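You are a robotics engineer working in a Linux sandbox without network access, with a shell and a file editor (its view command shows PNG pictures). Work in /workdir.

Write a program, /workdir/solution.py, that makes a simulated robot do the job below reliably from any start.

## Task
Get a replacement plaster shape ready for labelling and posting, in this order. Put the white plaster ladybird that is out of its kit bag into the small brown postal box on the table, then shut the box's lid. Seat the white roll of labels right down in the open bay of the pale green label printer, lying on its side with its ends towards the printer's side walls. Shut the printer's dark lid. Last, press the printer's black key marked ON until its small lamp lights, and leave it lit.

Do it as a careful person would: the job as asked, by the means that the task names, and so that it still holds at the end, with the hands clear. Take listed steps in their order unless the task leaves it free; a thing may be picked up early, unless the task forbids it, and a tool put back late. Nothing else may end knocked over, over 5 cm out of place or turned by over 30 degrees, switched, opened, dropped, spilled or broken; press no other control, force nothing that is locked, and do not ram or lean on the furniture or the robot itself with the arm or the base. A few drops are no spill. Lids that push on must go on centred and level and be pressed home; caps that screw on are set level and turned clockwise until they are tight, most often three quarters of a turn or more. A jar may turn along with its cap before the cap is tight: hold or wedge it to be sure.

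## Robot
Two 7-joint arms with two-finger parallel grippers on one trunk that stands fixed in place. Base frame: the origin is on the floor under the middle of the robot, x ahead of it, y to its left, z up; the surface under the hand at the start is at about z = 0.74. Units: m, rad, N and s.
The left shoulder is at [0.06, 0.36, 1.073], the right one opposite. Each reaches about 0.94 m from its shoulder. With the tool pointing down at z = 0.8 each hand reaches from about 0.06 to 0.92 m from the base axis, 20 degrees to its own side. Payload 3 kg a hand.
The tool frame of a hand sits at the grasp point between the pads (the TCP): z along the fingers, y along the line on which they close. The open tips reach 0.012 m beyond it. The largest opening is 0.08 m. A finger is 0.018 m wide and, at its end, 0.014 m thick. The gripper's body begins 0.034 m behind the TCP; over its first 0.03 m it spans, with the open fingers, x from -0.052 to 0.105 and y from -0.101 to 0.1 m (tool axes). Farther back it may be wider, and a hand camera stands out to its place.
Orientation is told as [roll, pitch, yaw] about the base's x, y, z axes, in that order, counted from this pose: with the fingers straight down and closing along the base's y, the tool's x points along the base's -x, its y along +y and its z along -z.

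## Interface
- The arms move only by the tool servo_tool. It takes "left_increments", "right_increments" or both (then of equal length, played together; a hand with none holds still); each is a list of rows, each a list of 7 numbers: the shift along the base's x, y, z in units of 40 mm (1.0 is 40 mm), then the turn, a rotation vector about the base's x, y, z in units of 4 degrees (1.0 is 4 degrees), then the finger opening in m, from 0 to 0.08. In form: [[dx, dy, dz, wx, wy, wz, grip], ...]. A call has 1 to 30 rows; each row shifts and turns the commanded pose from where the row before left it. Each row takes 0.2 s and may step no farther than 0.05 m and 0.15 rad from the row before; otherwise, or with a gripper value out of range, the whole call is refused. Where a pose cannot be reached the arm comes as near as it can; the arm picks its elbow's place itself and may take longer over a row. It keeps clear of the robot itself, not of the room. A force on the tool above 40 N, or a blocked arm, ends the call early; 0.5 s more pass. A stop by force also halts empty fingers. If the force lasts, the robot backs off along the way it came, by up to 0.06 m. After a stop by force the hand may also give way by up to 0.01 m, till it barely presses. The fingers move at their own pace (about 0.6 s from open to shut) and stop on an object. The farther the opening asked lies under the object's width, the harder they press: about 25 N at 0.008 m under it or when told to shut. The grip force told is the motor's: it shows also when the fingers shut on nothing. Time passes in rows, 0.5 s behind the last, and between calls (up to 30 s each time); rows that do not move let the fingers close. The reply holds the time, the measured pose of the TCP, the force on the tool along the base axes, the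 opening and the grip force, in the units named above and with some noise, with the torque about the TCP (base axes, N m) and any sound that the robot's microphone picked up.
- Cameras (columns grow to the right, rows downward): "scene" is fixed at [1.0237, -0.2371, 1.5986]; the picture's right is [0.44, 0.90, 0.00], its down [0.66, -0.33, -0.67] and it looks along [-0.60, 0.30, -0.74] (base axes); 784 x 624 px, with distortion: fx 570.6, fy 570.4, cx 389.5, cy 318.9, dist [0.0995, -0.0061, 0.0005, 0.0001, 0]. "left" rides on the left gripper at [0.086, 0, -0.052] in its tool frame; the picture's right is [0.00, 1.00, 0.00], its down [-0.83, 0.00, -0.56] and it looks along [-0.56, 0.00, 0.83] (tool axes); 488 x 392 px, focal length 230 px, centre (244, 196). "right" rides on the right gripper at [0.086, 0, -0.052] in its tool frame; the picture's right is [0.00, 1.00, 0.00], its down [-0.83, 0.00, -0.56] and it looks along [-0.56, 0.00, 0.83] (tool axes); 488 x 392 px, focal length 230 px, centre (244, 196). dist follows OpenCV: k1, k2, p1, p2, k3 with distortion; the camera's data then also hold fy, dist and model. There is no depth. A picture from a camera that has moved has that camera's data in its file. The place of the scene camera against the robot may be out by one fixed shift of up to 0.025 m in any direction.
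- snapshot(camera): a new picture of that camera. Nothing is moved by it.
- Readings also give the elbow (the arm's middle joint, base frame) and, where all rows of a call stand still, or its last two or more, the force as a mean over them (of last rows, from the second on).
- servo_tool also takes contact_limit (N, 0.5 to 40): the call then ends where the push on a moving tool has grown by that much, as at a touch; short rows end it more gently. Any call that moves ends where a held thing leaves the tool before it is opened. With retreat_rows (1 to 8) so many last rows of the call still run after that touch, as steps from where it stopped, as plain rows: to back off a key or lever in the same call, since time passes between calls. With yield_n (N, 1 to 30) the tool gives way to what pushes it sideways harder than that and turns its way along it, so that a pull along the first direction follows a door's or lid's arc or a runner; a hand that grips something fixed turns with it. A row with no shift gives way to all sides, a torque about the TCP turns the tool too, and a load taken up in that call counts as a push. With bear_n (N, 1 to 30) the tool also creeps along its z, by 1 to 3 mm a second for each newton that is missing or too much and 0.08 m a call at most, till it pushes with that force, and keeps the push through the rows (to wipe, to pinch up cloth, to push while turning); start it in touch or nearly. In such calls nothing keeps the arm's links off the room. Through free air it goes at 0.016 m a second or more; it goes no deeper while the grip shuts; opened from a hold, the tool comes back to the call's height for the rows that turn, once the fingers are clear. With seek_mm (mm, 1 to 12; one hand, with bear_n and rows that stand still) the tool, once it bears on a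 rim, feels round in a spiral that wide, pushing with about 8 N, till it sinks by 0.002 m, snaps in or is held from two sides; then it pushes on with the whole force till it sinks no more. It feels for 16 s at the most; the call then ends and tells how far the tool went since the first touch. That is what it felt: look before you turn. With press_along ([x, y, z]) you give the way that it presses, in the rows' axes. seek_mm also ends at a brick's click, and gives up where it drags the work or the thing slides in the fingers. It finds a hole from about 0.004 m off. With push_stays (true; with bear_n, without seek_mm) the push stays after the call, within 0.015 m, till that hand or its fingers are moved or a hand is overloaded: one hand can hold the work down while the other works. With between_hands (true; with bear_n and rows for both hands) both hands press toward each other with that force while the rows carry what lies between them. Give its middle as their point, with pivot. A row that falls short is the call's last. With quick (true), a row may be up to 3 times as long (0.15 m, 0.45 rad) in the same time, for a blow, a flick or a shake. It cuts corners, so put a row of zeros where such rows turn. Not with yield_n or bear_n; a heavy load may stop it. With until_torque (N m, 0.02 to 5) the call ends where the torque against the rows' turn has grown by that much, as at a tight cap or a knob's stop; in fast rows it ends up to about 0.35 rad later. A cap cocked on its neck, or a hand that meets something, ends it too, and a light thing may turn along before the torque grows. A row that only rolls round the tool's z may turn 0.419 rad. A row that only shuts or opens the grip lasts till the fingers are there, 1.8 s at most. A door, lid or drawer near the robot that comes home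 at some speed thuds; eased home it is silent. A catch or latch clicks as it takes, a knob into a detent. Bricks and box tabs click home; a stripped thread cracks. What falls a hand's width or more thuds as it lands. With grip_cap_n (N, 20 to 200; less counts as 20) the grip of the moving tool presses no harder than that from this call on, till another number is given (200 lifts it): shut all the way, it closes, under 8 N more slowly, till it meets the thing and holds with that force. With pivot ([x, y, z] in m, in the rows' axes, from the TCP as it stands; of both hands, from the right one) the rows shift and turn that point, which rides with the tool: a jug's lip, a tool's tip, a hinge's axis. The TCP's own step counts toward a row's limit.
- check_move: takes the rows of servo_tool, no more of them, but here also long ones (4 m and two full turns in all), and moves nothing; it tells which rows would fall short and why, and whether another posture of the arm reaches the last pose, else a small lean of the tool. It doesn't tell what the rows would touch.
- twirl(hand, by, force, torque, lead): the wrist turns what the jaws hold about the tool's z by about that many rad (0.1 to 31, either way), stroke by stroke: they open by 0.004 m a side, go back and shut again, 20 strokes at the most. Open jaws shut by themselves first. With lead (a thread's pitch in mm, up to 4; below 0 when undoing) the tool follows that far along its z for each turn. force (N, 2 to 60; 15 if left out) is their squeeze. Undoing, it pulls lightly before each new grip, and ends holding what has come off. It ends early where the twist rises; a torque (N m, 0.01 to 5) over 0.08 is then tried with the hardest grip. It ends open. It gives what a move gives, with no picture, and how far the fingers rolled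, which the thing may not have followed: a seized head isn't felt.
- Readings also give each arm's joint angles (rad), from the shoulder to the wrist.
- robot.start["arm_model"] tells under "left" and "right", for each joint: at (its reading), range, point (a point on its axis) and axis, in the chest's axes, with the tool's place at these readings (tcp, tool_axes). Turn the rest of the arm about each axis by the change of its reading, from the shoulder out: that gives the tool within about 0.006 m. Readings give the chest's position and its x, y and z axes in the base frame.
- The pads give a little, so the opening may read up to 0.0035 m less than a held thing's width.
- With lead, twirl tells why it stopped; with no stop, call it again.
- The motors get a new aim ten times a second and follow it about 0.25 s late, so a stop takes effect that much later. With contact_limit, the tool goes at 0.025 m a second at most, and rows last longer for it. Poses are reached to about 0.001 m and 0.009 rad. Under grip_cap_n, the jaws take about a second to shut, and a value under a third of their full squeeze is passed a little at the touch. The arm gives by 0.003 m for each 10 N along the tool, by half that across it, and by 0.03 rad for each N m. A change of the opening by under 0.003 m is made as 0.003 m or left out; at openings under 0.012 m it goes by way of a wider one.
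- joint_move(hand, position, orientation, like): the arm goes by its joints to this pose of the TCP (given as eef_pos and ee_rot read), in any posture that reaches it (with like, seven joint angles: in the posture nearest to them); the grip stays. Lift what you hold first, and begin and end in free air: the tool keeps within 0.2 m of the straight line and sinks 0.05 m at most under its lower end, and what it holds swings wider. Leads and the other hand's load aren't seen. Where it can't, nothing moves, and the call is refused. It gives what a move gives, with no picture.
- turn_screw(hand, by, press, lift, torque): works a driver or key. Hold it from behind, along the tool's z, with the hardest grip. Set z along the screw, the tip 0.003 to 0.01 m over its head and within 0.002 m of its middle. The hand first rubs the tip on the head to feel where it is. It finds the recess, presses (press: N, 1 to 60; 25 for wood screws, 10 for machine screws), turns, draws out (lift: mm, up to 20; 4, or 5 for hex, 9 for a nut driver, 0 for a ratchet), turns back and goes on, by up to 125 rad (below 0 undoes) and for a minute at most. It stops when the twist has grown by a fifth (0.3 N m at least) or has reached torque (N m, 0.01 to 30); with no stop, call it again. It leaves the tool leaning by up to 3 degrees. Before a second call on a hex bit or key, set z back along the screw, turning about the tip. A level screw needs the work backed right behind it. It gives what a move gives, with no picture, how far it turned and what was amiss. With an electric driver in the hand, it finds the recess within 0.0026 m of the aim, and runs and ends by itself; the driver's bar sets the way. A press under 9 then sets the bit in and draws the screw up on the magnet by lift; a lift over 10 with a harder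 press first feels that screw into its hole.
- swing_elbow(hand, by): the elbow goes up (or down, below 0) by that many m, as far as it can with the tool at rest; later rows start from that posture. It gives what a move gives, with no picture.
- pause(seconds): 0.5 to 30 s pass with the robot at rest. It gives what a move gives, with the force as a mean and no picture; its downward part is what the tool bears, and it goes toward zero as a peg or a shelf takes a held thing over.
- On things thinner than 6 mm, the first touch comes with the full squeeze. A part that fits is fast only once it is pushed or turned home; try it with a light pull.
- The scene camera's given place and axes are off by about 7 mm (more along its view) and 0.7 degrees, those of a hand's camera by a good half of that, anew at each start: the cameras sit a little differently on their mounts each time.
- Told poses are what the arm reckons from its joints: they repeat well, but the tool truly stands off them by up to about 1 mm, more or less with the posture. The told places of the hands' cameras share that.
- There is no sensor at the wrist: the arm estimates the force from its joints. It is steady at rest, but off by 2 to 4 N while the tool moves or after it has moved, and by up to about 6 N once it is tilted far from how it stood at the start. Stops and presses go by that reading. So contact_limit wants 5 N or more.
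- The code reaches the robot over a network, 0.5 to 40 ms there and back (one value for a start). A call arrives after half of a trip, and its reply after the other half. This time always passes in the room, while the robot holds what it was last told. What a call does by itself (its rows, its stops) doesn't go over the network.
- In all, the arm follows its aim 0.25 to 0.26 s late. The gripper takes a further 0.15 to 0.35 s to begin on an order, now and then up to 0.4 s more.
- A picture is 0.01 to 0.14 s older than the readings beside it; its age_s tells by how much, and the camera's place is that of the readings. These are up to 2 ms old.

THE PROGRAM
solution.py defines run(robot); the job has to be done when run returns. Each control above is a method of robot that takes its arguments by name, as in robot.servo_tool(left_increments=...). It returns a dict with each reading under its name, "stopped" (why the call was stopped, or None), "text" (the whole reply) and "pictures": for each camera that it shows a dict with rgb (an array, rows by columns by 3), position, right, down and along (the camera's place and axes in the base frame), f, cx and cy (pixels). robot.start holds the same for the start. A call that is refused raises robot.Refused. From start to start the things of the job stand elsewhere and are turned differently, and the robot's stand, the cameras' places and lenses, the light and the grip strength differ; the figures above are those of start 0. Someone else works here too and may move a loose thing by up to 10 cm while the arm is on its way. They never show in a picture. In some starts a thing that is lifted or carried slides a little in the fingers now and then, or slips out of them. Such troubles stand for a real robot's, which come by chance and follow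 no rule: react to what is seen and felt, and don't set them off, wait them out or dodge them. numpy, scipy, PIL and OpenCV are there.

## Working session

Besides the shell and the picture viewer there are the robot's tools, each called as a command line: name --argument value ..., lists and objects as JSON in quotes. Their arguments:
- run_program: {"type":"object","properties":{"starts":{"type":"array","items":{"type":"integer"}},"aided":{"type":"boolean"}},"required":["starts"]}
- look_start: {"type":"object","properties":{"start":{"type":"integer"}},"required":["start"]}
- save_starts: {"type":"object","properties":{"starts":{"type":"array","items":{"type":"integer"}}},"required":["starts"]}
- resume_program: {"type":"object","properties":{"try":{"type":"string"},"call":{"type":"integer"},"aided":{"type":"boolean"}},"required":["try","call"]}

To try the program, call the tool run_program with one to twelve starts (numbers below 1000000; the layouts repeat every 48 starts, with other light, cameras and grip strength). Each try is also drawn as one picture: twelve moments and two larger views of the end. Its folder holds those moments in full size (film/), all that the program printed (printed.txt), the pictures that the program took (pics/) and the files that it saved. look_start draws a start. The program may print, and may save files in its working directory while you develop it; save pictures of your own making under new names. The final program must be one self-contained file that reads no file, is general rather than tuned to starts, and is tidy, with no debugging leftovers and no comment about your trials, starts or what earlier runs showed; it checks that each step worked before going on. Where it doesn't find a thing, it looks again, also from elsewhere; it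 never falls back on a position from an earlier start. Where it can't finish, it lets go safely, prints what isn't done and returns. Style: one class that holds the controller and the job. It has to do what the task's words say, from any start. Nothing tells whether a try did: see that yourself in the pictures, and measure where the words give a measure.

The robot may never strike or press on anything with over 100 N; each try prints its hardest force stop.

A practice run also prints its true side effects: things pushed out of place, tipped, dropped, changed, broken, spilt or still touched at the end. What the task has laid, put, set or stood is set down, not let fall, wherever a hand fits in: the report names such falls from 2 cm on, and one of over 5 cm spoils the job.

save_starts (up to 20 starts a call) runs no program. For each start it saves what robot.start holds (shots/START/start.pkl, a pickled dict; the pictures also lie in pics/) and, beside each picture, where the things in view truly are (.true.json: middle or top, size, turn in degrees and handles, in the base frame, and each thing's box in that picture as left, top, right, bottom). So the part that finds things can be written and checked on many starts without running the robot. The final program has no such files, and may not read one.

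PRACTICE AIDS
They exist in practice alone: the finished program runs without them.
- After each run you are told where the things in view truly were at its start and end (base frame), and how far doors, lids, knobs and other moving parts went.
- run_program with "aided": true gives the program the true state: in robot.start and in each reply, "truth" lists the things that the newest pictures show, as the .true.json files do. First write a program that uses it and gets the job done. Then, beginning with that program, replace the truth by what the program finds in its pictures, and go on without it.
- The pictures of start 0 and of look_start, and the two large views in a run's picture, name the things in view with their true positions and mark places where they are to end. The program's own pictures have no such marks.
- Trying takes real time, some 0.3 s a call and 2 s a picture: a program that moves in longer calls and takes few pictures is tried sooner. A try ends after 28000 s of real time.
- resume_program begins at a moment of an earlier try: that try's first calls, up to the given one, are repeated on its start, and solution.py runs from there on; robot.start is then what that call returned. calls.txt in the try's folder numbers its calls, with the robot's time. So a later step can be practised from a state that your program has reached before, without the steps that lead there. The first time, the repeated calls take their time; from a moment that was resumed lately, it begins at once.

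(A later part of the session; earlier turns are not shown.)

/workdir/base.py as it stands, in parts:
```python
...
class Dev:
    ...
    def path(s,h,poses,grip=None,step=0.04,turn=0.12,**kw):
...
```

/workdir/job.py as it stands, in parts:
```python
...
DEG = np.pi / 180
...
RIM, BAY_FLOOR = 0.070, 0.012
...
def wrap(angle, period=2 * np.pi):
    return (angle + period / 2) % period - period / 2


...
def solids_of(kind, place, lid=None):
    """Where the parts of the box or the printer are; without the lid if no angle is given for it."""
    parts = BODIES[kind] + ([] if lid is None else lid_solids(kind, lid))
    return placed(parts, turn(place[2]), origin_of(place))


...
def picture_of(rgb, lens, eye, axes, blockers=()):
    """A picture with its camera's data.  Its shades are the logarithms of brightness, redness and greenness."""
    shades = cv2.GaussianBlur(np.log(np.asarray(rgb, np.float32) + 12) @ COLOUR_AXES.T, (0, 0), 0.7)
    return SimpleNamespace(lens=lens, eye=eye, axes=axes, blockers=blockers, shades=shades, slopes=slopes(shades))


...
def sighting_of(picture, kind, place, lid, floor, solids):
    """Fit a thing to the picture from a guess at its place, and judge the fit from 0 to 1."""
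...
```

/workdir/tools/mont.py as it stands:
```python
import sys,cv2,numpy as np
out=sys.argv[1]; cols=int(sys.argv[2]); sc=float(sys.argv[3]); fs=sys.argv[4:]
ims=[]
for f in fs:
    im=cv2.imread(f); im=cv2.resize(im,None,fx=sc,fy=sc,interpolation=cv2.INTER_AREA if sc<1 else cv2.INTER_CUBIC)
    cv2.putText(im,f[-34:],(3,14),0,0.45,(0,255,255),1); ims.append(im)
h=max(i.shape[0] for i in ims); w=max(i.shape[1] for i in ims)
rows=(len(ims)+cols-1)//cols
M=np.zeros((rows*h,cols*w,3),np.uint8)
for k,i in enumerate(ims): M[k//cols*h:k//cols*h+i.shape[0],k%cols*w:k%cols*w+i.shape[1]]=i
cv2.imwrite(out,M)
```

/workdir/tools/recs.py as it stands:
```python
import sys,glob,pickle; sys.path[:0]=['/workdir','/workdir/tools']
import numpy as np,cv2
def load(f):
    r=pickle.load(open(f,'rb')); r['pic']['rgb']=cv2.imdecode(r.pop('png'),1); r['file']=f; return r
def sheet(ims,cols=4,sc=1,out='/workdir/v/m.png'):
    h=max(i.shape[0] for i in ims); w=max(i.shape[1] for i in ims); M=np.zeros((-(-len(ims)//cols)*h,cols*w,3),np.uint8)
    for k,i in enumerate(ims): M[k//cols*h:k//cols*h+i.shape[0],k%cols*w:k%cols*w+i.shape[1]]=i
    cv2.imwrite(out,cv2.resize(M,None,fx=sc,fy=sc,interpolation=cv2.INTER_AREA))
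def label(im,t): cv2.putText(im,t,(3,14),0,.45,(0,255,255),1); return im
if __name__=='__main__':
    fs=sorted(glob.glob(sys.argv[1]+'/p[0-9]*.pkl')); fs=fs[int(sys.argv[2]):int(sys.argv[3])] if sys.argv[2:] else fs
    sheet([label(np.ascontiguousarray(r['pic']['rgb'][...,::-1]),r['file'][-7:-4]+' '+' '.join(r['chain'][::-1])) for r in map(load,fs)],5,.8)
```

View /workdir/v/m.png

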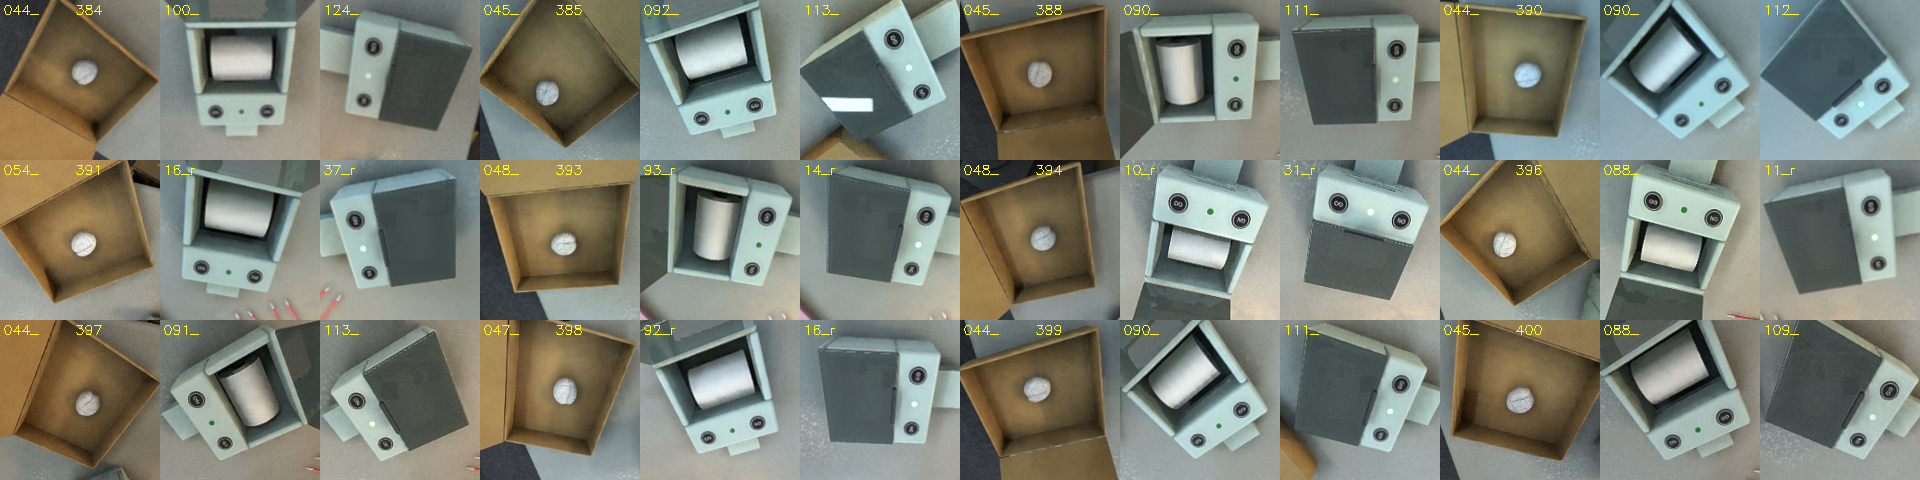

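run_program --starts '[401,403,404,405,406,407,408,409,411,412,413,414]'

```text
start 401: the program ran to its end; ended at 283 s after 149 calls; force stops 0; side effects: none; picture: runs/034_start401/film.png
truly, at the start (base frame, m): plaster ladybird middle [0.84, 0.176, 0.746], turned 63.0 degrees; postal box top [0.419, -0.2, 0.743], turned 163.0 degrees; postal box lid middle [0.386, -0.31, 0.845], turned to 130.0 degrees (shut 0.0, open 130.0); label roll middle [0.745, 0.147, 0.764], turned -158.0 degrees; label roll bay top [0.538, 0.017, 0.752], turned 120.0 degrees; printer lid middle [0.493, -0.009, 0.848], turned to 110.0 degrees (shut 0.0, open 110.0); printer power key middle [0.601, 0.019, 0.81], slid to -0.0 (shut 0.0, open 0.002); printer print key middle [0.571, 0.071, 0.81], slid to -0.0 (shut 0.0, open 0.002); label printer middle [0.574, 0.038, 0.775], turned 120.0 degrees; pink paint lid middle [0.794, 0.337, 0.756], turned to -0.0 degrees (shut 0.0, open 150.0)
truly, at the end (base frame, m): postal box top [0.421, -0.196, 0.743], turned 163.0 degrees; postal box lid middle [0.423, -0.188, 0.785], turned to -0.0 degrees (shut 0.0, open 130.0); label roll middle [0.546, 0.021, 0.776], turned -60.0 degrees; printer lid middle [0.538, 0.017, 0.813], turned to -0.0 degrees (shut 0.0, open 110.0); printer power key middle [0.601, 0.019, 0.81], slid to -0.0 (shut 0.0, open 0.002)
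truly, parts that move: postal box lid turns from 0 (shut) to 130 (open) degrees: 130 at the start, -0 to 130 on the way, -0 at the end; printer lid turns from 0 (shut) to 110 (open) degrees: 110 at the start, -0 to 110 on the way, -0 at the end; printer power key slides from 0 (shut) to 2 (open) mm: -0 at the start, -0 to 1.2 on the way, -0 at the end; printer print key slides from 0 (shut) to 2 (open) mm: -0 at the start, -0 to -0 on the way, -0 at the end; pink paint lid turns from 0 (shut) to 150 (open) degrees: -0 at the start, -0 to -0 on the way, -0 at the end; blue paint lid turns from 0 (shut) to 150 (open) degrees: -0 at the start, -0 to -0 on the way, -0 at the end; peach paint lid turns from 0 (shut) to 150 (open) degrees: -0 at the start, -0 to -0 on the way, -0 at the end; self-seal flap turns from 0 (shut) to 165 (open) degrees: 0 at the start, 0 to 0 on the way, 0 at the end
Done: find the things
Done: put the ladybird into the box
Done: shut the box
The roll slipped out of the fingers.
The roll slipped out of the fingers.
The roll slipped out of the fingers.
Done: seat the roll in the printer
Done: shut the printer
Done: switch the printer on

start 403: the program ran to its end; ended at 234 s after 114 calls; force stops 0; side effects: none; picture: runs/034_start403/film.png
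truly, at the start (base frame, m): plaster ladybird middle [0.814, 0.184, 0.746], turned -115.0 degrees; postal box top [0.585, -0.018, 0.743], turned 65.0 degrees; postal box lid middle [0.48, 0.03, 0.845], turned to 130.0 degrees (shut 0.0, open 130.0); label roll middle [0.764, 0.074, 0.764], turned 77.0 degrees; label roll bay top [0.737, -0.122, 0.752], turned -57.0 degrees; printer lid middle [0.782, -0.093, 0.848], turned to 110.0 degrees (shut 0.0, open 110.0); printer power key middle [0.675, -0.126, 0.81], slid to -0.0 (shut 0.0, open 0.002); postal box middle [0.585, -0.018, 0.762], turned 65.0 degrees; printer print key middle [0.707, -0.177, 0.81], slid to -0.0 (shut 0.0, open 0.002); label printer middle [0.702, -0.144, 0.775], turned -57.0 degrees
truly, at the end (base frame, m): postal box top [0.586, -0.018, 0.743], turned 65.0 degrees; postal box lid middle [0.594, -0.022, 0.785], turned to -0.0 degrees (shut 0.0, open 130.0); label roll middle [0.731, -0.126, 0.776], turned -58.0 degrees; printer lid middle [0.738, -0.121, 0.813], turned to -0.0 degrees (shut 0.0, open 110.0); printer power key middle [0.675, -0.126, 0.81], slid to -0.0 (shut 0.0, open 0.002)
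truly, parts that move: postal box lid turns from 0 (shut) to 130 (open) degrees: 130 at the start, -0 to 130 on the way, -0 at the end; printer lid turns from 0 (shut) to 110 (open) degrees: 110 at the start, -0 to 110 on the way, -0 at the end; printer power key slides from 0 (shut) to 2 (open) mm: -0 at the start, -0 to 1.2 on the way, -0 at the end; printer print key slides from 0 (shut) to 2 (open) mm: -0 at the start, -0 to -0 on the way, -0 at the end; blue paint lid turns from 0 (shut) to 150 (open) degrees: -0 at the start, -0 to -0 on the way, -0 at the end; pink paint lid turns from 0 (shut) to 150 (open) degrees: -0 at the start, -0 to -0 on the way, -0 at the end; crimson paint lid turns from 0 (shut) to 150 (open) degrees: -0 at the start, -0 to -0 on the way, -0 at the end; kitchen scale tare button slides from 0 (shut) to 2 (open) mm: -0 at the start, -0 to -0 on the way, -0 at the end
Done: find the things
Done: put the ladybird into the box
Done: shut the box
Done: seat the roll in the printer
Done: shut the printer
Done: switch the printer on

start 404: the program ran to its end; ended at 185 s after 93 calls; force stops 0; side effects: none; picture: runs/034_start404/film.png
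truly, at the start (base frame, m): plaster ladybird middle [0.778, 0.339, 0.746], turned 126.0 degrees; postal box top [0.542, -0.06, 0.743], turned -151.0 degrees; postal box lid middle [0.598, -0.161, 0.845], turned to 130.0 degrees (shut 0.0, open 130.0); label roll middle [0.737, 0.245, 0.764], turned 81.0 degrees; label roll bay top [0.62, 0.143, 0.752], turned 36.0 degrees; printer lid middle [0.59, 0.186, 0.848], turned to 110.0 degrees (shut 0.0, open 110.0); printer power key middle [0.628, 0.081, 0.81], slid to -0.0 (shut 0.0, open 0.002); postal box middle [0.542, -0.06, 0.762], turned -151.0 degrees; printer print key middle [0.677, 0.116, 0.81], slid to -0.0 (shut 0.0, open 0.002); label printer middle [0.645, 0.11, 0.775], turned 36.0 degrees; ink pad lid middle [0.797, -0.415, 0.755], turned to -0.0 degrees (shut 0.0, open 165.0); ink pad middle [0.799, -0.417, 0.747], turned -135.0 degrees; rubber stamp middle [0.891, -0.354, 0.779], turned -135.0 degrees
truly, at the end (base frame, m): postal box top [0.541, -0.057, 0.743], turned -151.0 degrees; postal box lid middle [0.537, -0.049, 0.785], turned to -0.0 degrees (shut 0.0, open 130.0); label roll middle [0.622, 0.141, 0.776], turned 35.0 degrees; printer lid middle [0.62, 0.144, 0.813], turned to -0.0 degrees (shut 0.0, open 110.0); printer power key middle [0.628, 0.081, 0.81], slid to -0.0 (shut 0.0, open 0.002)
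truly, parts that move: postal box lid turns from 0 (shut) to 130 (open) degrees: 130 at the start, -0 to 130 on the way, -0 at the end; printer lid turns from 0 (shut) to 110 (open) degrees: 110 at the start, -0 to 110 on the way, -0 at the end; printer power key slides from 0 (shut) to 2 (open) mm: -0 at the start, -0 to 1.2 on the way, -0 at the end; printer print key slides from 0 (shut) to 2 (open) mm: -0 at the start, -0 to -0 on the way, -0 at the end; ink pad lid turns from 0 (shut) to 165 (open) degrees: -0 at the start, -0 to -0 on the way, -0 at the end; blue paint lid turns from 0 (shut) to 150 (open) degrees: -0 at the start, -0 to -0 on the way, -0 at the end; peach paint lid turns from 0 (shut) to 150 (open) degrees: -0 at the start, -0 to -0 on the way, -0 at the end; crimson paint lid turns from 0 (shut) to 150 (open) degrees: -0 at the start, -0 to -0 on the way, -0 at the end
Done: find the things
Done: put the ladybird into the box
Done: shut the box
Done: seat the roll in the printer
Done: shut the printer
Done: switch the printer on

start 405: the program ran to its end; ended at 198 s after 98 calls; force stops 0; side effects: none; picture: runs/034_start405/film.png
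truly, at the start (base frame, m): plaster ladybird middle [0.559, 0.295, 0.746], turned 39.0 degrees; postal box top [0.365, -0.125, 0.743], turned -5.0 degrees; postal box lid middle [0.375, -0.01, 0.845], turned to 130.0 degrees (shut 0.0, open 130.0); label roll middle [0.631, 0.211, 0.764], turned 166.0 degrees; label roll bay top [0.747, 0.054, 0.752], turned -36.0 degrees; printer lid middle [0.777, 0.097, 0.848], turned to 110.0 degrees (shut 0.0, open 110.0); printer power key middle [0.69, 0.027, 0.81], slid to -0.0 (shut 0.0, open 0.002); postal box middle [0.365, -0.125, 0.762], turned -5.0 degrees; blue paint lid middle [0.479, 0.397, 0.774], turned to -0.0 degrees (shut 0.0, open 150.0); large dotted plaster heart middle [0.513, 0.409, 0.765], turned -89.0 degrees; crimson and blue paint strip middle [0.481, 0.414, 0.766], turned -93.0 degrees; lips painting kit middle [0.513, 0.422, 0.767], turned -87.0 degrees; self-seal flap middle [0.567, 0.425, 0.767], turned to 0.0 degrees (shut 0.0, open 165.0); plaster lips middle [0.533, 0.444, 0.765], turned -89.0 degrees; plaster swirl heart middle [0.567, 0.4, 0.747], turned -89.0 degrees; plaster sweetheart plaque middle [0.465, 0.407, 0.747], turned -89.0 degrees
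truly, at the end (base frame, m): postal box top [0.365, -0.126, 0.743], turned -5.0 degrees; postal box lid middle [0.364, -0.134, 0.785], turned to -0.0 degrees (shut 0.0, open 130.0); printer lid middle [0.747, 0.055, 0.813], turned to -0.0 degrees (shut 0.0, open 110.0); printer power key middle [0.69, 0.027, 0.81], slid to -0.0 (shut 0.0, open 0.002); frame painting kit middle [0.384, 0.506, 0.767], turned -91.0 degrees; self-seal flap middle [0.438, 0.505, 0.767], turned to 0.0 degrees (shut 0.0, open 165.0); plaster heart frame middle [0.384, 0.507, 0.765], turned -89.0 degrees; plaster clasp heart middle [0.417, 0.52, 0.765], turned -89.0 degrees; magenta and lilac paint strip middle [0.35, 0.504, 0.766], turned -93.0 degrees; blue paint lid middle [0.479, 0.397, 0.774], turned to -0.0 degrees (shut 0.0, open 150.0); lilac and green paint strip middle [0.473, 0.508, 0.766], turned -89.0 degrees; mini paint brush middle [0.385, 0.541, 0.761], turned -178.0 degrees; crimson and blue paint strip middle [0.481, 0.414, 0.766], turned -93.0 degrees; self-seal flap middle [0.415, 0.592, 0.771], turned to -0.0 degrees (shut 0.0, open 165.0); butterfly painting kit middle [0.505, 0.514, 0.767], turned -88.0 degrees; medium dotted plaster heart middle [0.498, 0.514, 0.765], turned -89.0 degrees
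truly, parts that move: postal box lid turns from 0 (shut) to 130 (open) degrees: 130 at the start, -0 to 130 on the way, -0 at the end; printer lid turns from 0 (shut) to 110 (open) degrees: 110 at the start, -0 to 110 on the way, -0 at the end; printer power key slides from 0 (shut) to 2 (open) mm: -0 at the start, -0 to 1.2 on the way, -0 at the end; blue paint lid turns from 0 (shut) to 150 (open) degrees: -0 at the start, -0 to -0 on the way, -0 at the end; self-seal flap turns from 0 (shut) to 165 (open) degrees: 0 at the start, 0 to 0 on the way, 0 at the end; green paint lid turns from 0 (shut) to 150 (open) degrees: -0 at the start, -0 to -0 on the way, -0 at the end; lilac paint lid turns from 0 (shut) to 150 (open) degrees: -0 at the start, -0 to -0 on the way, -0 at the end; printer print key slides from 0 (shut) to 2 (open) mm: -0 at the start, -0 to -0 on the way, -0 at the end
Done: find the things
Done: put the ladybird into the box
Done: shut the box
Done: seat the roll in the printer
Done: shut the printer
Done: switch the printer on

start 406: the program ran to its end; ended at 222 s after 110 calls; force stops 0; side effects: none; picture: runs/034_start406/film.png
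truly, at the start (base frame, m): plaster ladybird middle [0.597, 0.276, 0.746], turned 106.0 degrees; postal box top [0.469, -0.108, 0.743], turned -173.0 degrees; postal box lid middle [0.482, -0.223, 0.845], turned to 130.0 degrees (shut 0.0, open 130.0); label roll middle [0.725, 0.26, 0.764], turned 146.0 degrees; label roll bay top [0.717, 0.098, 0.752], turned -31.0 degrees; printer lid middle [0.745, 0.143, 0.848], turned to 110.0 degrees (shut 0.0, open 110.0); printer power key middle [0.663, 0.066, 0.81], slid to -0.0 (shut 0.0, open 0.002); postal box middle [0.469, -0.108, 0.762], turned -173.0 degrees; printer print key middle [0.714, 0.035, 0.81], slid to -0.0 (shut 0.0, open 0.002); label printer middle [0.696, 0.062, 0.775], turned -31.0 degrees; plaster heart ring middle [0.795, 0.426, 0.747], turned -134.0 degrees; ring painting kit middle [0.799, 0.432, 0.749], turned -137.0 degrees; red and pink paint strip middle [0.774, 0.454, 0.748], turned -142.0 degrees
truly, at the end (base frame, m): postal box top [0.468, -0.105, 0.743], turned -173.0 degrees; postal box lid middle [0.467, -0.097, 0.785], turned to -0.0 degrees (shut 0.0, open 130.0); printer lid middle [0.718, 0.098, 0.813], turned to -0.0 degrees (shut 0.0, open 110.0); printer power key middle [0.663, 0.066, 0.81], slid to -0.0 (shut 0.0, open 0.002)
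truly, parts that move: postal box lid turns from 0 (shut) to 130 (open) degrees: 130 at the start, -0 to 130 on the way, -0 at the end; printer lid turns from 0 (shut) to 110 (open) degrees: 110 at the start, -0 to 110 on the way, -0 at the end; printer power key slides from 0 (shut) to 2 (open) mm: -0 at the start, -0 to 1.2 on the way, -0 at the end; printer print key slides from 0 (shut) to 2 (open) mm: -0 at the start, -0 to -0 on the way, -0 at the end; self-seal flap turns from 0 (shut) to 165 (open) degrees: 0 at the start, 0 to 0 on the way, 0 at the end; pink paint lid turns from 0 (shut) to 150 (open) degrees: -0 at the start, -0 to -0 on the way, -0 at the end; red paint lid turns from 0 (shut) to 150 (open) degrees: -0 at the start, -0 to -0 on the way, -0 at the end; ink pad lid turns from 0 (shut) to 165 (open) degrees: -0 at the start, -0 to -0 on the way, -0 at the end
Done: find the things
Done: put the ladybird into the box
Done: shut the box
The roll slipped out of the fingers.
Done: seat the roll in the printer
Done: shut the printer
Done: switch the printer on

start 407: the program ran to its end; ended at 198 s after 94 calls; force stops 0; side effects: none; picture: runs/034_start407/film.png
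truly, at the start (base frame, m): plaster ladybird middle [0.895, 0.203, 0.746], turned -165.0 degrees; postal box top [0.54, -0.189, 0.743], turned -141.0 degrees; postal box lid middle [0.612, -0.278, 0.845], turned to 130.0 degrees (shut 0.0, open 130.0); label roll middle [0.804, 0.236, 0.764], turned -44.0 degrees; label roll bay top [0.682, -0.008, 0.752], turned 147.0 degrees; printer lid middle [0.654, -0.052, 0.848], turned to 110.0 degrees (shut 0.0, open 110.0); printer power key middle [0.737, 0.022, 0.81], slid to -0.0 (shut 0.0, open 0.002); printer print key middle [0.687, 0.054, 0.81], slid to -0.0 (shut 0.0, open 0.002); postal box middle [0.54, -0.189, 0.762], turned -141.0 degrees; label printer middle [0.705, 0.027, 0.775], turned 147.0 degrees
truly, at the end (base frame, m): postal box top [0.538, -0.185, 0.743], turned -141.0 degrees; postal box lid middle [0.532, -0.179, 0.785], turned to -0.0 degrees (shut 0.0, open 130.0); printer lid middle [0.682, -0.009, 0.813], turned to -0.0 degrees (shut 0.0, open 110.0); printer power key middle [0.737, 0.022, 0.81], slid to -0.0 (shut 0.0, open 0.002)
truly, parts that move: postal box lid turns from 0 (shut) to 130 (open) degrees: 130 at the start, -0 to 130 on the way, -0 at the end; printer lid turns from 0 (shut) to 110 (open) degrees: 110 at the start, -0 to 110 on the way, -0 at the end; printer power key slides from 0 (shut) to 2 (open) mm: -0 at the start, -0 to 1.2 on the way, -0 at the end; printer print key slides from 0 (shut) to 2 (open) mm: -0 at the start, -0 to -0 on the way, -0 at the end; peach paint lid turns from 0 (shut) to 150 (open) degrees: -0 at the start, -0 to -0 on the way, -0 at the end; pink paint lid turns from 0 (shut) to 150 (open) degrees: -0 at the start, -0 to -0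 on the way, -0 at the end; self-seal flap turns from 0 (shut) to 165 (open) degrees: 0 at the start, 0 to 0 on the way, 0 at the end; blue paint lid turns from 0 (shut) to 150 (open) degrees: -0 at the start, -0 to -0 on the way, -0 at the end
Done: find the things
The ladybird slipped out of the fingers.
Done: put the ladybird into the box
Done: shut the box
Done: seat the roll in the printer
Done: shut the printer
Done: switch the printer on

start 408: the program ran to its end; ended at 179 s after 95 calls; force stops 0; side effects: none; picture: runs/034_start408/film.png
truly, at the start (base frame, m): plaster ladybird middle [0.836, 0.224, 0.746], turned 177.0 degrees; postal box top [0.424, -0.035, 0.743], turned -171.0 degrees; postal box lid middle [0.442, -0.148, 0.845], turned to 130.0 degrees (shut 0.0, open 130.0); label roll middle [0.721, 0.318, 0.764], turned 25.0 degrees; label roll bay top [0.738, 0.153, 0.752], turned 32.0 degrees; printer lid middle [0.71, 0.197, 0.848], turned to 110.0 degrees (shut 0.0, open 110.0); printer power key middle [0.741, 0.09, 0.81], slid to -0.0 (shut 0.0, open 0.002); postal box middle [0.424, -0.035, 0.762], turned -171.0 degrees; printer print key middle [0.792, 0.122, 0.81], slid to -0.0 (shut 0.0, open 0.002); label printer middle [0.76, 0.118, 0.775], turned 32.0 degrees; red and pink paint strip middle [0.809, 0.489, 0.748], turned -142.0 degrees; plaster heart ring middle [0.83, 0.461, 0.747], turned -134.0 degrees; ring painting kit middle [0.834, 0.468, 0.749], turned -137.0 degrees
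truly, at the end (base frame, m): postal box lid middle [0.421, -0.022, 0.785], turned to -0.0 degrees (shut 0.0, open 130.0); printer lid middle [0.738, 0.153, 0.813], turned to -0.0 degrees (shut 0.0, open 110.0); printer power key middle [0.742, 0.09, 0.81], slid to -0.0 (shut 0.0, open 0.002)
truly, parts that move: postal box lid turns from 0 (shut) to 130 (open) degrees: 130 at the start, -0 to 130 on the way, -0 at the end; printer lid turns from 0 (shut) to 110 (open) degrees: 110 at the start, -0 to 110 on the way, -0 at the end; printer power key slides from 0 (shut) to 2 (open) mm: -0 at the start, -0 to 1.2 on the way, -0 at the end; printer print key slides from 0 (shut) to 2 (open) mm: -0 at the start, -0 to -0 on the way, -0 at the end; ink pad lid turns from 0 (shut) to 165 (open) degrees: -0 at the start, -0 to -0 on the way, -0 at the end; blue paint lid turns from 0 (shut) to 150 (open) degrees: -0 at the start, -0 to -0 on the way, -0 at the end; pink paint lid turns from 0 (shut) to 150 (open) degrees: -0 at the start, -0 to -0 on the way, -0 at the end; self-seal flap turns from 0 (shut) to 165 (open) degrees: 0 at the start, 0 to 0 on the way, 0 at the end
Done: find the things
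Done: put the ladybird into the box
Done: shut the box
Done: seat the roll in the printer
Done: shut the printer
Done: switch the printer on

start 409: the program ran to its end; ended at 197 s after 93 calls; force stops 0; side effects: none; picture: runs/034_start409/film.png
truly, at the start (base frame, m): plaster ladybird middle [0.871, 0.172, 0.746], turned 4.0 degrees; postal box top [0.455, -0.158, 0.743], turned -59.0 degrees; postal box lid middle [0.554, -0.099, 0.845], turned to 130.0 degrees (shut 0.0, open 130.0); label roll middle [0.644, 0.048, 0.764], turned -21.0 degrees; label roll bay top [0.754, -0.186, 0.752], turned -169.0 degrees; printer lid middle [0.765, -0.237, 0.848], turned to 110.0 degrees (shut 0.0, open 110.0); printer power key middle [0.773, -0.126, 0.81], slid to -0.0 (shut 0.0, open 0.002); postal box middle [0.455, -0.158, 0.762], turned -59.0 degrees; printer print key middle [0.714, -0.137, 0.81], slid to -0.0 (shut 0.0, open 0.002); label printer middle [0.746, -0.145, 0.775], turned -169.0 degrees
truly, at the end (base frame, m): postal box top [0.456, -0.159, 0.743], turned -59.0 degrees; postal box lid middle [0.449, -0.164, 0.785], turned to -0.0 degrees (shut 0.0, open 130.0); label roll middle [0.755, -0.187, 0.776], turned -169.0 degrees; printer lid middle [0.755, -0.186, 0.813], turned to -0.0 degrees (shut 0.0, open 110.0); printer power key middle [0.773, -0.126, 0.81], slid to -0.0 (shut 0.0, open 0.002)
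truly, parts that move: postal box lid turns from 0 (shut) to 130 (open) degrees: 130 at the start, -0 to 130 on the way, -0 at the end; printer lid turns from 0 (shut) to 110 (open) degrees: 110 at the start, -0 to 110 on the way, -0 at the end; printer power key slides from 0 (shut) to 2 (open) mm: -0 at the start, -0 to 1.4 on the way, -0 at the end; printer print key slides from 0 (shut) to 2 (open) mm: -0 at the start, -0 to -0 on the way, -0 at the end; blue paint lid turns from 0 (shut) to 150 (open) degrees: -0 at the start, -0 to -0 on the way, -0 at the end; crimson paint lid turns from 0 (shut) to 150 (open) degrees: -0 at the start, -0 to -0 on the way, -0 at the end; self-seal flap turns from 0 (shut) to 165 (open) degrees: 0 at the start, 0 to 0 on the way, 0 at the end; kitchen scale tare button slides from 0 (shut) to 2 (open) mm: -0 at the start, -0 to -0 on the way, -0 at the end
Done: find the things
Done: put the ladybird into the box
Done: shut the box
Done: seat the roll in the printer
Done: shut the printer
Done: switch the printer on

start 411: the program ran to its end; ended at 171 s after 89 calls; force stops 0; side effects: none; picture: runs/034_start411/film.png
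truly, at the start (base frame, m): plaster ladybird middle [0.783, 0.329, 0.746], turned 92.0 degrees; postal box top [0.477, -0.099, 0.743], turned 123.0 degrees; postal box lid middle [0.379, -0.161, 0.845], turned to 130.0 degrees (shut 0.0, open 130.0); label roll middle [0.704, 0.239, 0.764], turned -107.0 degrees; label roll bay top [0.586, 0.111, 0.752], turned 16.0 degrees; printer lid middle [0.572, 0.162, 0.848], turned to 110.0 degrees (shut 0.0, open 110.0); printer power key middle [0.573, 0.05, 0.81], slid to -0.0 (shut 0.0, open 0.002); postal box middle [0.477, -0.099, 0.762], turned 123.0 degrees; printer print key middle [0.63, 0.067, 0.81], slid to -0.0 (shut 0.0, open 0.002); label printer middle [0.598, 0.071, 0.775], turned 16.0 degrees
truly, at the end (base frame, m): postal box top [0.479, -0.101, 0.743], turned 122.0 degrees; postal box lid middle [0.486, -0.096, 0.785], turned to -0.0 degrees (shut 0.0, open 130.0); printer lid middle [0.586, 0.112, 0.813], turned to -0.0 degrees (shut 0.0, open 110.0); printer power key middle [0.573, 0.05, 0.81], slid to -0.0 (shut 0.0, open 0.002)
truly, parts that move: postal box lid turns from 0 (shut) to 130 (open) degrees: 130 at the start, -0 to 130 on the way, -0 at the end; printer lid turns from 0 (shut) to 110 (open) degrees: 110 at the start, -0 to 110 on the way, -0 at the end; printer power key slides from 0 (shut) to 2 (open) mm: -0 at the start, -0 to 1.2 on the way, -0 at the end; printer print key slides from 0 (shut) to 2 (open) mm: -0 at the start, -0 to -0 on the way, -0 at the end; pink paint lid turns from 0 (shut) to 150 (open) degrees: -0 at the start, -0 to -0 on the way, -0 at the end; self-seal flap turns from 0 (shut) to 165 (open) degrees: 0 at the start, 0 to 0 on the way, 0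 at the end; red paint lid turns from 0 (shut) to 150 (open) degrees: -0 at the start, -0 to -0 on the way, -0 at the end; peach paint lid turns from 0 (shut) to 150 (open) degrees: -0 at the start, -0 to -0 on the way, -0 at the end
Done: find the things
Done: put the ladybird into the box
Done: shut the box
Done: seat the roll in the printer
Done: shut the printer
Done: switch the printer on

start 412: the program ran to its end; ended at 182 s after 92 calls; force stops 0; side effects: none; picture: runs/034_start412/film.png
truly, at the start (base frame, m): plaster ladybird middle [0.71, 0.257, 0.746], turned 61.0 degrees; postal box lid middle [0.554, -0.091, 0.845], turned to 130.0 degrees (shut 0.0, open 130.0); label roll middle [0.822, 0.059, 0.764], turned -54.0 degrees; printer lid middle [0.586, 0.091, 0.848], turned to 110.0 degrees (shut 0.0, open 110.0); printer power key middle [0.59, -0.021, 0.81], slid to -0.0 (shut 0.0, open 0.002); printer print key middle [0.647, -0.002, 0.81], slid to -0.0 (shut 0.0, open 0.002); postal box middle [0.442, -0.117, 0.762], turned -77.0 degrees; label printer middle [0.615, 0.001, 0.775], turned 18.0 degrees; pink paint lid middle [0.794, 0.408, 0.756], turned to -0.0 degrees (shut 0.0, open 150.0); red and pink paint strip middle [0.809, 0.418, 0.748], turned -142.0 degrees; ink pad lid middle [0.797, -0.486, 0.755], turned to -0.0 degrees (shut 0.0, open 165.0); plaster heart ring middle [0.83, 0.391, 0.747], turned -134.0 degrees; ring painting kit middle [0.834, 0.397, 0.749], turned -137.0 degrees; ink pad middle [0.799, -0.488, 0.747], turned -135.0 degrees; self-seal flap middle [0.869, 0.357, 0.749], turned to 0.0 degrees (shut 0.0, open 165.0); rubber stamp middle [0.891, -0.424, 0.779], turned -135.0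 degrees
truly, at the end (base frame, m): postal box top [0.437, -0.118, 0.743], turned -77.0 degrees; postal box lid middle [0.429, -0.119, 0.785], turned to -0.0 degrees (shut 0.0, open 130.0); printer lid middle [0.602, 0.041, 0.813], turned to -0.0 degrees (shut 0.0, open 110.0); printer power key middle [0.591, -0.021, 0.81], slid to -0.0 (shut 0.0, open 0.002)
truly, parts that move: postal box lid turns from 0 (shut) to 130 (open) degrees: 130 at the start, -0 to 130 on the way, -0 at the end; printer lid turns from 0 (shut) to 110 (open) degrees: 110 at the start, -0 to 110 on the way, -0 at the end; printer power key slides from 0 (shut) to 2 (open) mm: -0 at the start, -0 to 1.2 on the way, -0 at the end; printer print key slides from 0 (shut) to 2 (open) mm: -0 at the start, -0 to -0 on the way, -0 at the end; pink paint lid turns from 0 (shut) to 150 (open) degrees: -0 at the start, -0 to -0 on the way, -0 at the end; ink pad lid turns from 0 (shut) to 165 (open) degrees: -0 at the start, -0 to -0 on the way, -0 at the end; self-seal flap turns from 0 (shut) to 165 (open) degrees: 0 at the start, 0 to 0 on the way, 0 at the end; blue paint lid turns from 0 (shut) to 150 (open) degrees: -0 at the start, -0 to -0 on the way, -0 at the end
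Done: find the things
Done: put the ladybird into the box
Done: shut the box
Done: seat the roll in the printer
Done: shut the printer
Done: switch the printer on

start 413: the program ran to its end; ended at 191 s after 93 calls; force stops 0; side effects: none; picture: runs/034_start413/film.png
truly, at the start (base frame, m): plaster ladybird middle [0.64, 0.175, 0.746], turned -42.0 degrees; postal box top [0.422, -0.056, 0.743], turned -176.0 degrees; postal box lid middle [0.431, -0.171, 0.845], turned to 130.0 degrees (shut 0.0, open 130.0); label roll middle [0.735, 0.03, 0.764], turned -66.0 degrees; label roll bay top [0.741, -0.132, 0.752], turned -131.0 degrees; printer lid middle [0.78, -0.166, 0.848], turned to 110.0 degrees (shut 0.0, open 110.0); printer power key middle [0.719, -0.073, 0.81], slid to -0.0 (shut 0.0, open 0.002); printer print key middle [0.68, -0.118, 0.81], slid to -0.0 (shut 0.0, open 0.002); label printer middle [0.71, -0.104, 0.775], turned -131.0 degrees; postal box middle [0.422, -0.056, 0.762], turned -176.0 degrees
truly, at the end (base frame, m): postal box lid middle [0.422, -0.047, 0.785], turned to -0.0 degrees (shut 0.0, open 130.0); label roll middle [0.735, -0.126, 0.776], turned -131.0 degrees; printer lid middle [0.742, -0.132, 0.813], turned to -0.0 degrees (shut 0.0, open 110.0); printer power key middle [0.72, -0.073, 0.81], slid to -0.0 (shut 0.0, open 0.002)
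truly, parts that move: postal box lid turns from 0 (shut) to 130 (open) degrees: 130 at the start, -0 to 130 on the way, -0 at the end; printer lid turns from 0 (shut) to 110 (open) degrees: 110 at the start, -0 to 110 on the way, -0 at the end; printer power key slides from 0 (shut) to 2 (open) mm: -0 at the start, -0 to 1.3 on the way, -0 at the end; printer print key slides from 0 (shut) to 2 (open) mm: -0 at the start, -0 to -0 on the way, -0 at the end; kitchen scale tare button slides from 0 (shut) to 2 (open) mm: -0 at the start, -0 to -0 on the way, -0 at the end; self-seal flap turns from 0 (shut) to 165 (open) degrees: 0 at the start, 0 to 0 on the way, 0 at the end; blue paint lid turns from 0 (shut) to 150 (open) degrees: -0 at the start, -0 to -0 on the way, -0 at the end; ink pad lid turns from 0 (shut) to 165 (open) degrees: -0 at the start, -0 to -0 on the way, -0 at the end
Done: find the things
Done: put the ladybird into the box
Done: shut the box
Done: seat the roll in the printer
Done: shut the printer
Done: switch the printer on

start 414: the program ran to its end; ended at 194 s after 89 calls; force stops 0; side effects: none; picture: runs/034_start414/film.png
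truly, at the start (base frame, m): plaster ladybird middle [0.861, 0.232, 0.746], turned 127.0 degrees; postal box top [0.42, -0.04, 0.743], turned -14.0 degrees; postal box lid middle [0.447, 0.072, 0.845], turned to 130.0 degrees (shut 0.0, open 130.0); label roll middle [0.758, 0.255, 0.764], turned 37.0 degrees; label roll bay top [0.673, -0.028, 0.752], turned 152.0 degrees; printer lid middle [0.648, -0.074, 0.848], turned to 110.0 degrees (shut 0.0, open 110.0); printer power key middle [0.725, 0.007, 0.81], slid to -0.0 (shut 0.0, open 0.002); printer print key middle [0.672, 0.035, 0.81], slid to -0.0 (shut 0.0, open 0.002); postal box middle [0.42, -0.04, 0.762], turned -14.0 degrees; label printer middle [0.692, 0.009, 0.775], turned 152.0 degrees
truly, at the end (base frame, m): postal box lid middle [0.418, -0.05, 0.785], turned to -0.0 degrees (shut 0.0, open 130.0); label roll bay top [0.673, -0.028, 0.752], turned 152.0 degrees; printer lid middle [0.673, -0.028, 0.813], turned to -0.0 degrees (shut 0.0, open 110.0); printer power key middle [0.725, 0.007, 0.81], slid to -0.0 (shut 0.0, open 0.002)
truly, parts that move: postal box lid turns from 0 (shut) to 130 (open) degrees: 130 at the start, -0 to 130 on the way, -0 at the end; printer lid turns from 0 (shut) to 110 (open) degrees: 110 at the start, -0 to 110 on the way, -0 at the end; printer power key slides from 0 (shut) to 2 (open) mm: -0 at the start, -0 to 1.3 on the way, -0 at the end; printer print key slides from 0 (shut) to 2 (open) mm: -0 at the start, -0 to -0 on the way, -0 at the end; blue paint lid turns from 0 (shut) to 150 (open) degrees: -0 at the start, -0 to -0 on the way, -0 at the end; peach paint lid turns from 0 (shut) to 150 (open) degrees: -0 at the start, -0 to -0 on the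 way, -0 at the end; pink paint lid turns from 0 (shut) to 150 (open) degrees: -0 at the start, -0 to -0 on the way, -0 at the end; self-seal flap turns from 0 (shut) to 165 (open) degrees: 0 at the start, 0 to 0 on the way, 0 at the end
Done: find the things
Done: put the ladybird into the box
Done: shut the box
Done: seat the roll in the printer
Done: shut the printer
Done: switch the printer on
```

```bash
cd /workdir; export OMP_NUM_THREADS=1 OPENBLAS_NUM_THREADS=1; python3 tools/verify.py 034; cp v/m.png v/m34.png; ls runs/034_start407/pics/*.png | tr '\n' ' '; echo; sed -n 15,50p runs/034_start407/calls.txt | tr '\n' ';'
```

```text
runs/034_start407/pics/000_left.png runs/034_start407/pics/000_right.png runs/034_start407/pics/000_scene.png runs/034_start407/pics/003_right.png runs/034_start407/pics/006_right.png runs/034_start407/pics/010_left.png runs/034_start407/pics/012_left.png runs/034_start407/pics/015_left.png runs/034_start407/pics/017_left.png runs/034_start407/pics/020_left.png runs/034_start407/pics/022_left.png runs/034_start407/pics/025_left.png runs/034_start407/pics/028_left.png runs/034_start407/pics/035_left.png runs/034_start407/pics/040_left.png runs/034_start407/pics/042_left.png runs/034_start407/pics/044_left.png runs/034_start407/pics/048_right.png runs/034_start407/pics/060_right.png runs/034_start407/pics/062_right.png runs/034_start407/pics/066_left.png runs/034_start407/pics/068_left.png runs/034_start407/pics/072_left.png runs/034_start407/pics/078_left.png runs/034_start407/pics/087_left.png runs/034_start407/pics/090_left.png runs/034_start407/pics/092_left.png runs/034_start407/pics/094_left.png runs/034_start407/pics/103_left.png runs/034_start407/pics/106_left.png runs/034_start407/pics/113_left.png 
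15 49.5 s servo_tool;16 49.5 s snapshot;17 51.2 s servo_tool;18 51.2 s snapshot;19 57.1 s servo_tool;20 57.1 s snapshot;21 60.5 s servo_tool;22 61.7 s servo_tool;23 61.7 s snapshot;24 63.5 s servo_tool;25 64.4 s servo_tool;26 73.1 s servo_tool;27 76.0 s servo_tool;28 76.1 s snapshot;29 77.1 s servo_tool;30 80.3 s servo_tool;31 81.9 s servo_tool;32 81.9 s snapshot;33 83.1 s pause;34 83.1 s snapshot;35 84.2 s servo_tool;36 84.2 s snapshot;37 89.7 s servo_tool;38 92.8 s servo_tool;39 92.8 s snapshot;40 96.1 s servo_tool;41 102.6 s servo_tool;42 104.9 s servo_tool;43 107.1 s servo_tool;44 108.0 s servo_tool;45 110.8 s servo_tool;46 111.9 s servo_tool;47 114.6 s servo_tool;48 114.6 s snapshot;49 116.0 s pause;50 116.0 s snapshot;
```

View /workdir/v/m34.png

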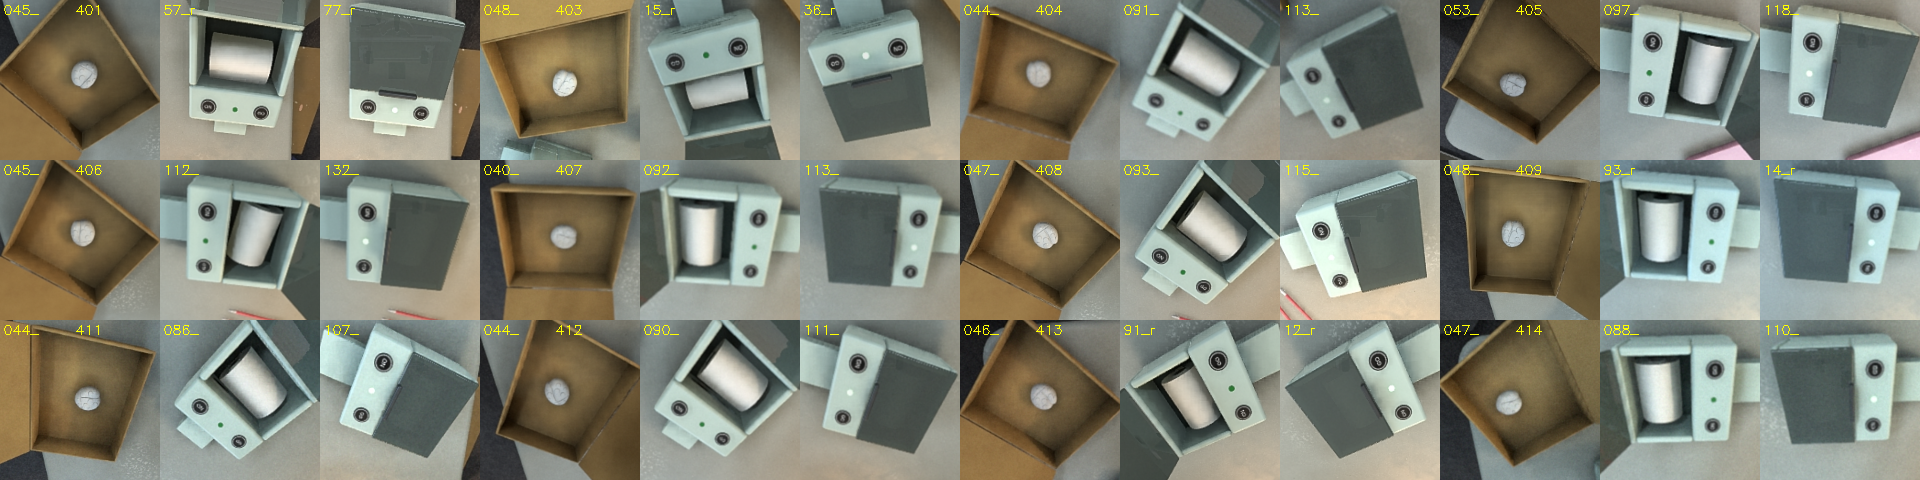

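```bash
cd /workdir && export OMP_NUM_THREADS=1 OPENBLAS_NUM_THREADS=1; P=runs/034_start407/pics; Q=runs/034_start406/pics; ls $Q/*.png | tail -16 | xargs -n1 basename | tr '\n' ' '; python3 tools/mont.py v/m.png 3 1 $P/028_left.png $P/035_left.png $P/040_left.png $(ls $Q/*.png | tail -7 | head -6 | sed -n '1p;2p;4p'); python3 - <<'E'
import json
for n in ('028','035','040'):
    print(n,json.load(open(f'/workdir/runs/034_start407/pics/{n}_left.json'))['position'])
E
sed -n 48,95p runs/034_start406/calls.txt | tr '\n' ';'
```

```text
072_left.png 076_left.png 082_left.png 091_left.png 093_left.png 095_left.png 099_right.png 101_right.png 105_left.png 107_left.png 109_left.png 112_left.png 114_left.png 123_left.png 126_left.png 132_left.png 028 [0.9435, 0.219, 0.8416]
035 [0.4785, -0.1178, 0.8741]
040 [0.479, -0.1181, 0.9886]
48 103.8 s servo_tool;49 104.9 s servo_tool;50 107.2 s servo_tool;51 107.2 s snapshot;52 108.8 s pause;53 108.8 s snapshot;54 112.0 s servo_tool;55 115.5 s servo_tool;56 115.5 s snapshot;57 120.6 s servo_tool;58 120.6 s snapshot;59 123.4 s servo_tool;60 124.7 s servo_tool;61 124.8 s snapshot;62 126.7 s servo_tool;63 127.6 s servo_tool;64 134.8 s servo_tool;65 138.5 s servo_tool;66 138.5 s snapshot;67 139.5 s servo_tool;68 141.1 s servo_tool;69 142.4 s servo_tool;70 149.1 s servo_tool;71 152.0 s servo_tool;72 155.9 s servo_tool;73 155.9 s snapshot;74 157.8 s servo_tool;75 157.8 s snapshot;76 159.3 s servo_tool;77 159.4 s snapshot;78 162.4 s servo_tool;79 165.0 s servo_tool;80 165.0 s snapshot;81 166.9 s servo_tool;82 166.9 s snapshot;83 169.9 s servo_tool;84 172.4 s servo_tool;85 172.4 s snapshot;86 174.4 s servo_tool;87 174.4 s snapshot;88 181.5 s servo_tool;89 181.5 s snapshot;90 183.3 s servo_tool;91 183.3 s snapshot;92 187.7 s servo_tool;93 187.7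 s snapshot;94 190.2 s servo_tool;95 194.2 s servo_tool;
```

View /workdir/v/m.png

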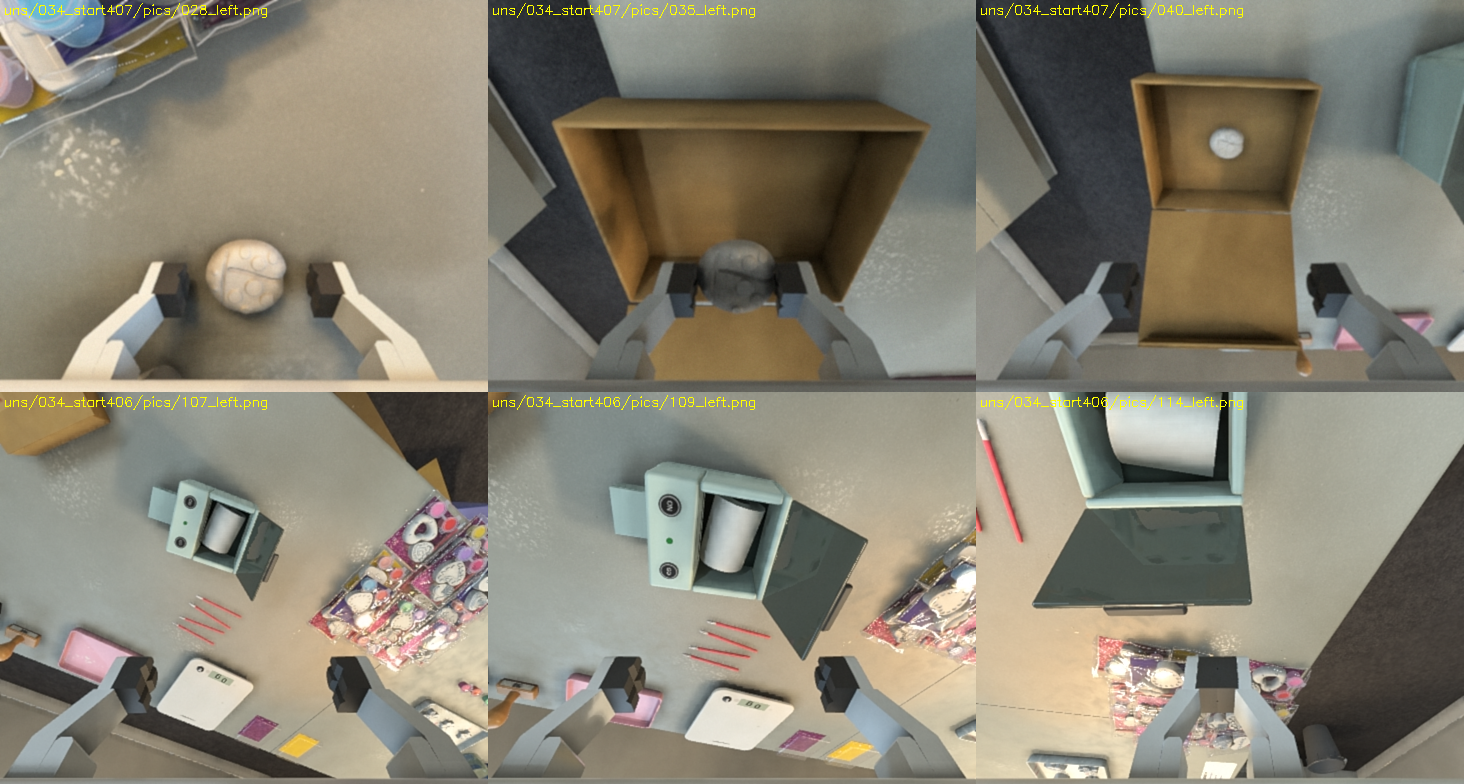

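```bash
cd /workdir && export OMP_NUM_THREADS=1 OPENBLAS_NUM_THREADS=1; Q=runs/034_start406/pics; python3 tools/mont.py v/m.png 3 1 $Q/076_left.png $Q/082_left.png $Q/091_left.png $Q/093_left.png $Q/095_left.png $Q/112_left.png; python3 - <<'E'
import sys,json; sys.path[:0]=['/workdir','/workdir/tools']
import numpy as np, cv2
from job import *
Q='/workdir/runs/034_start406/pics/'
for n in ('076','082','091','093','095'):
    print(n,json.load(open(Q+n+'_left.json'))['position'])
for n in ('109','112'):
    j=json.load(open(Q+n+'_left.json')); rgb=cv2.imread(Q+n+'_left.png')[...,::-1].copy()
    axes=np.column_stack([j['right'],j['down'],j['along']])
    pic=picture_of(rgb,np.array([j['f'],j['cx']-.5,j['cy']-.5]),np.array(j['position']),axes,[])
    pr=sighting_of(pic,'printer',np.array([.717,.098,-31*DEG]),110*DEG,0.0,[])
    sol=solids_of('printer',pr.place,110*DEG)
    for g in (-41,-31,-20):
        r=sighting_of(pic,'roll',np.array([*pr.place[:2],g*DEG]),None,BAY_FLOOR,sol)
        print(n,g,pr.place.round(3),round(pr.score,2),r.place.round(3),round(r.score,2),'skew',round(wrap(r.place[2]-pr.place[2],np.pi)/DEG,1))
E
```

```text
076 [0.7731, 0.3308, 0.8426]
082 [0.6679, 0.0174, 0.9288]
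091 [0.6223, 0.1069, 1.011]
093 [0.6386, 0.2734, 0.9913]
095 [0.6384, 0.2728, 1.0906]
109 -41 [ 0.719  0.095 -0.574] 0.77 [ 0.715  0.095 -0.698] 0.81 skew -7.1
109 -31 [ 0.719  0.095 -0.574] 0.77 [ 0.715  0.095 -0.693] 0.81 skew -6.8
109 -20 [ 0.719  0.095 -0.574] 0.77 [ 0.719  0.095 -0.575] 0.54 skew -0.1
112 -41 [ 0.718  0.095 -0.574] 0.82 [ 0.714  0.095 -0.697] 0.83 skew -7.1
112 -31 [ 0.718  0.095 -0.574] 0.82 [ 0.714  0.095 -0.693] 0.84 skew -6.8
112 -20 [ 0.718  0.095 -0.574] 0.82 [ 0.719  0.096 -0.524] 0.55 skew 2.9
```

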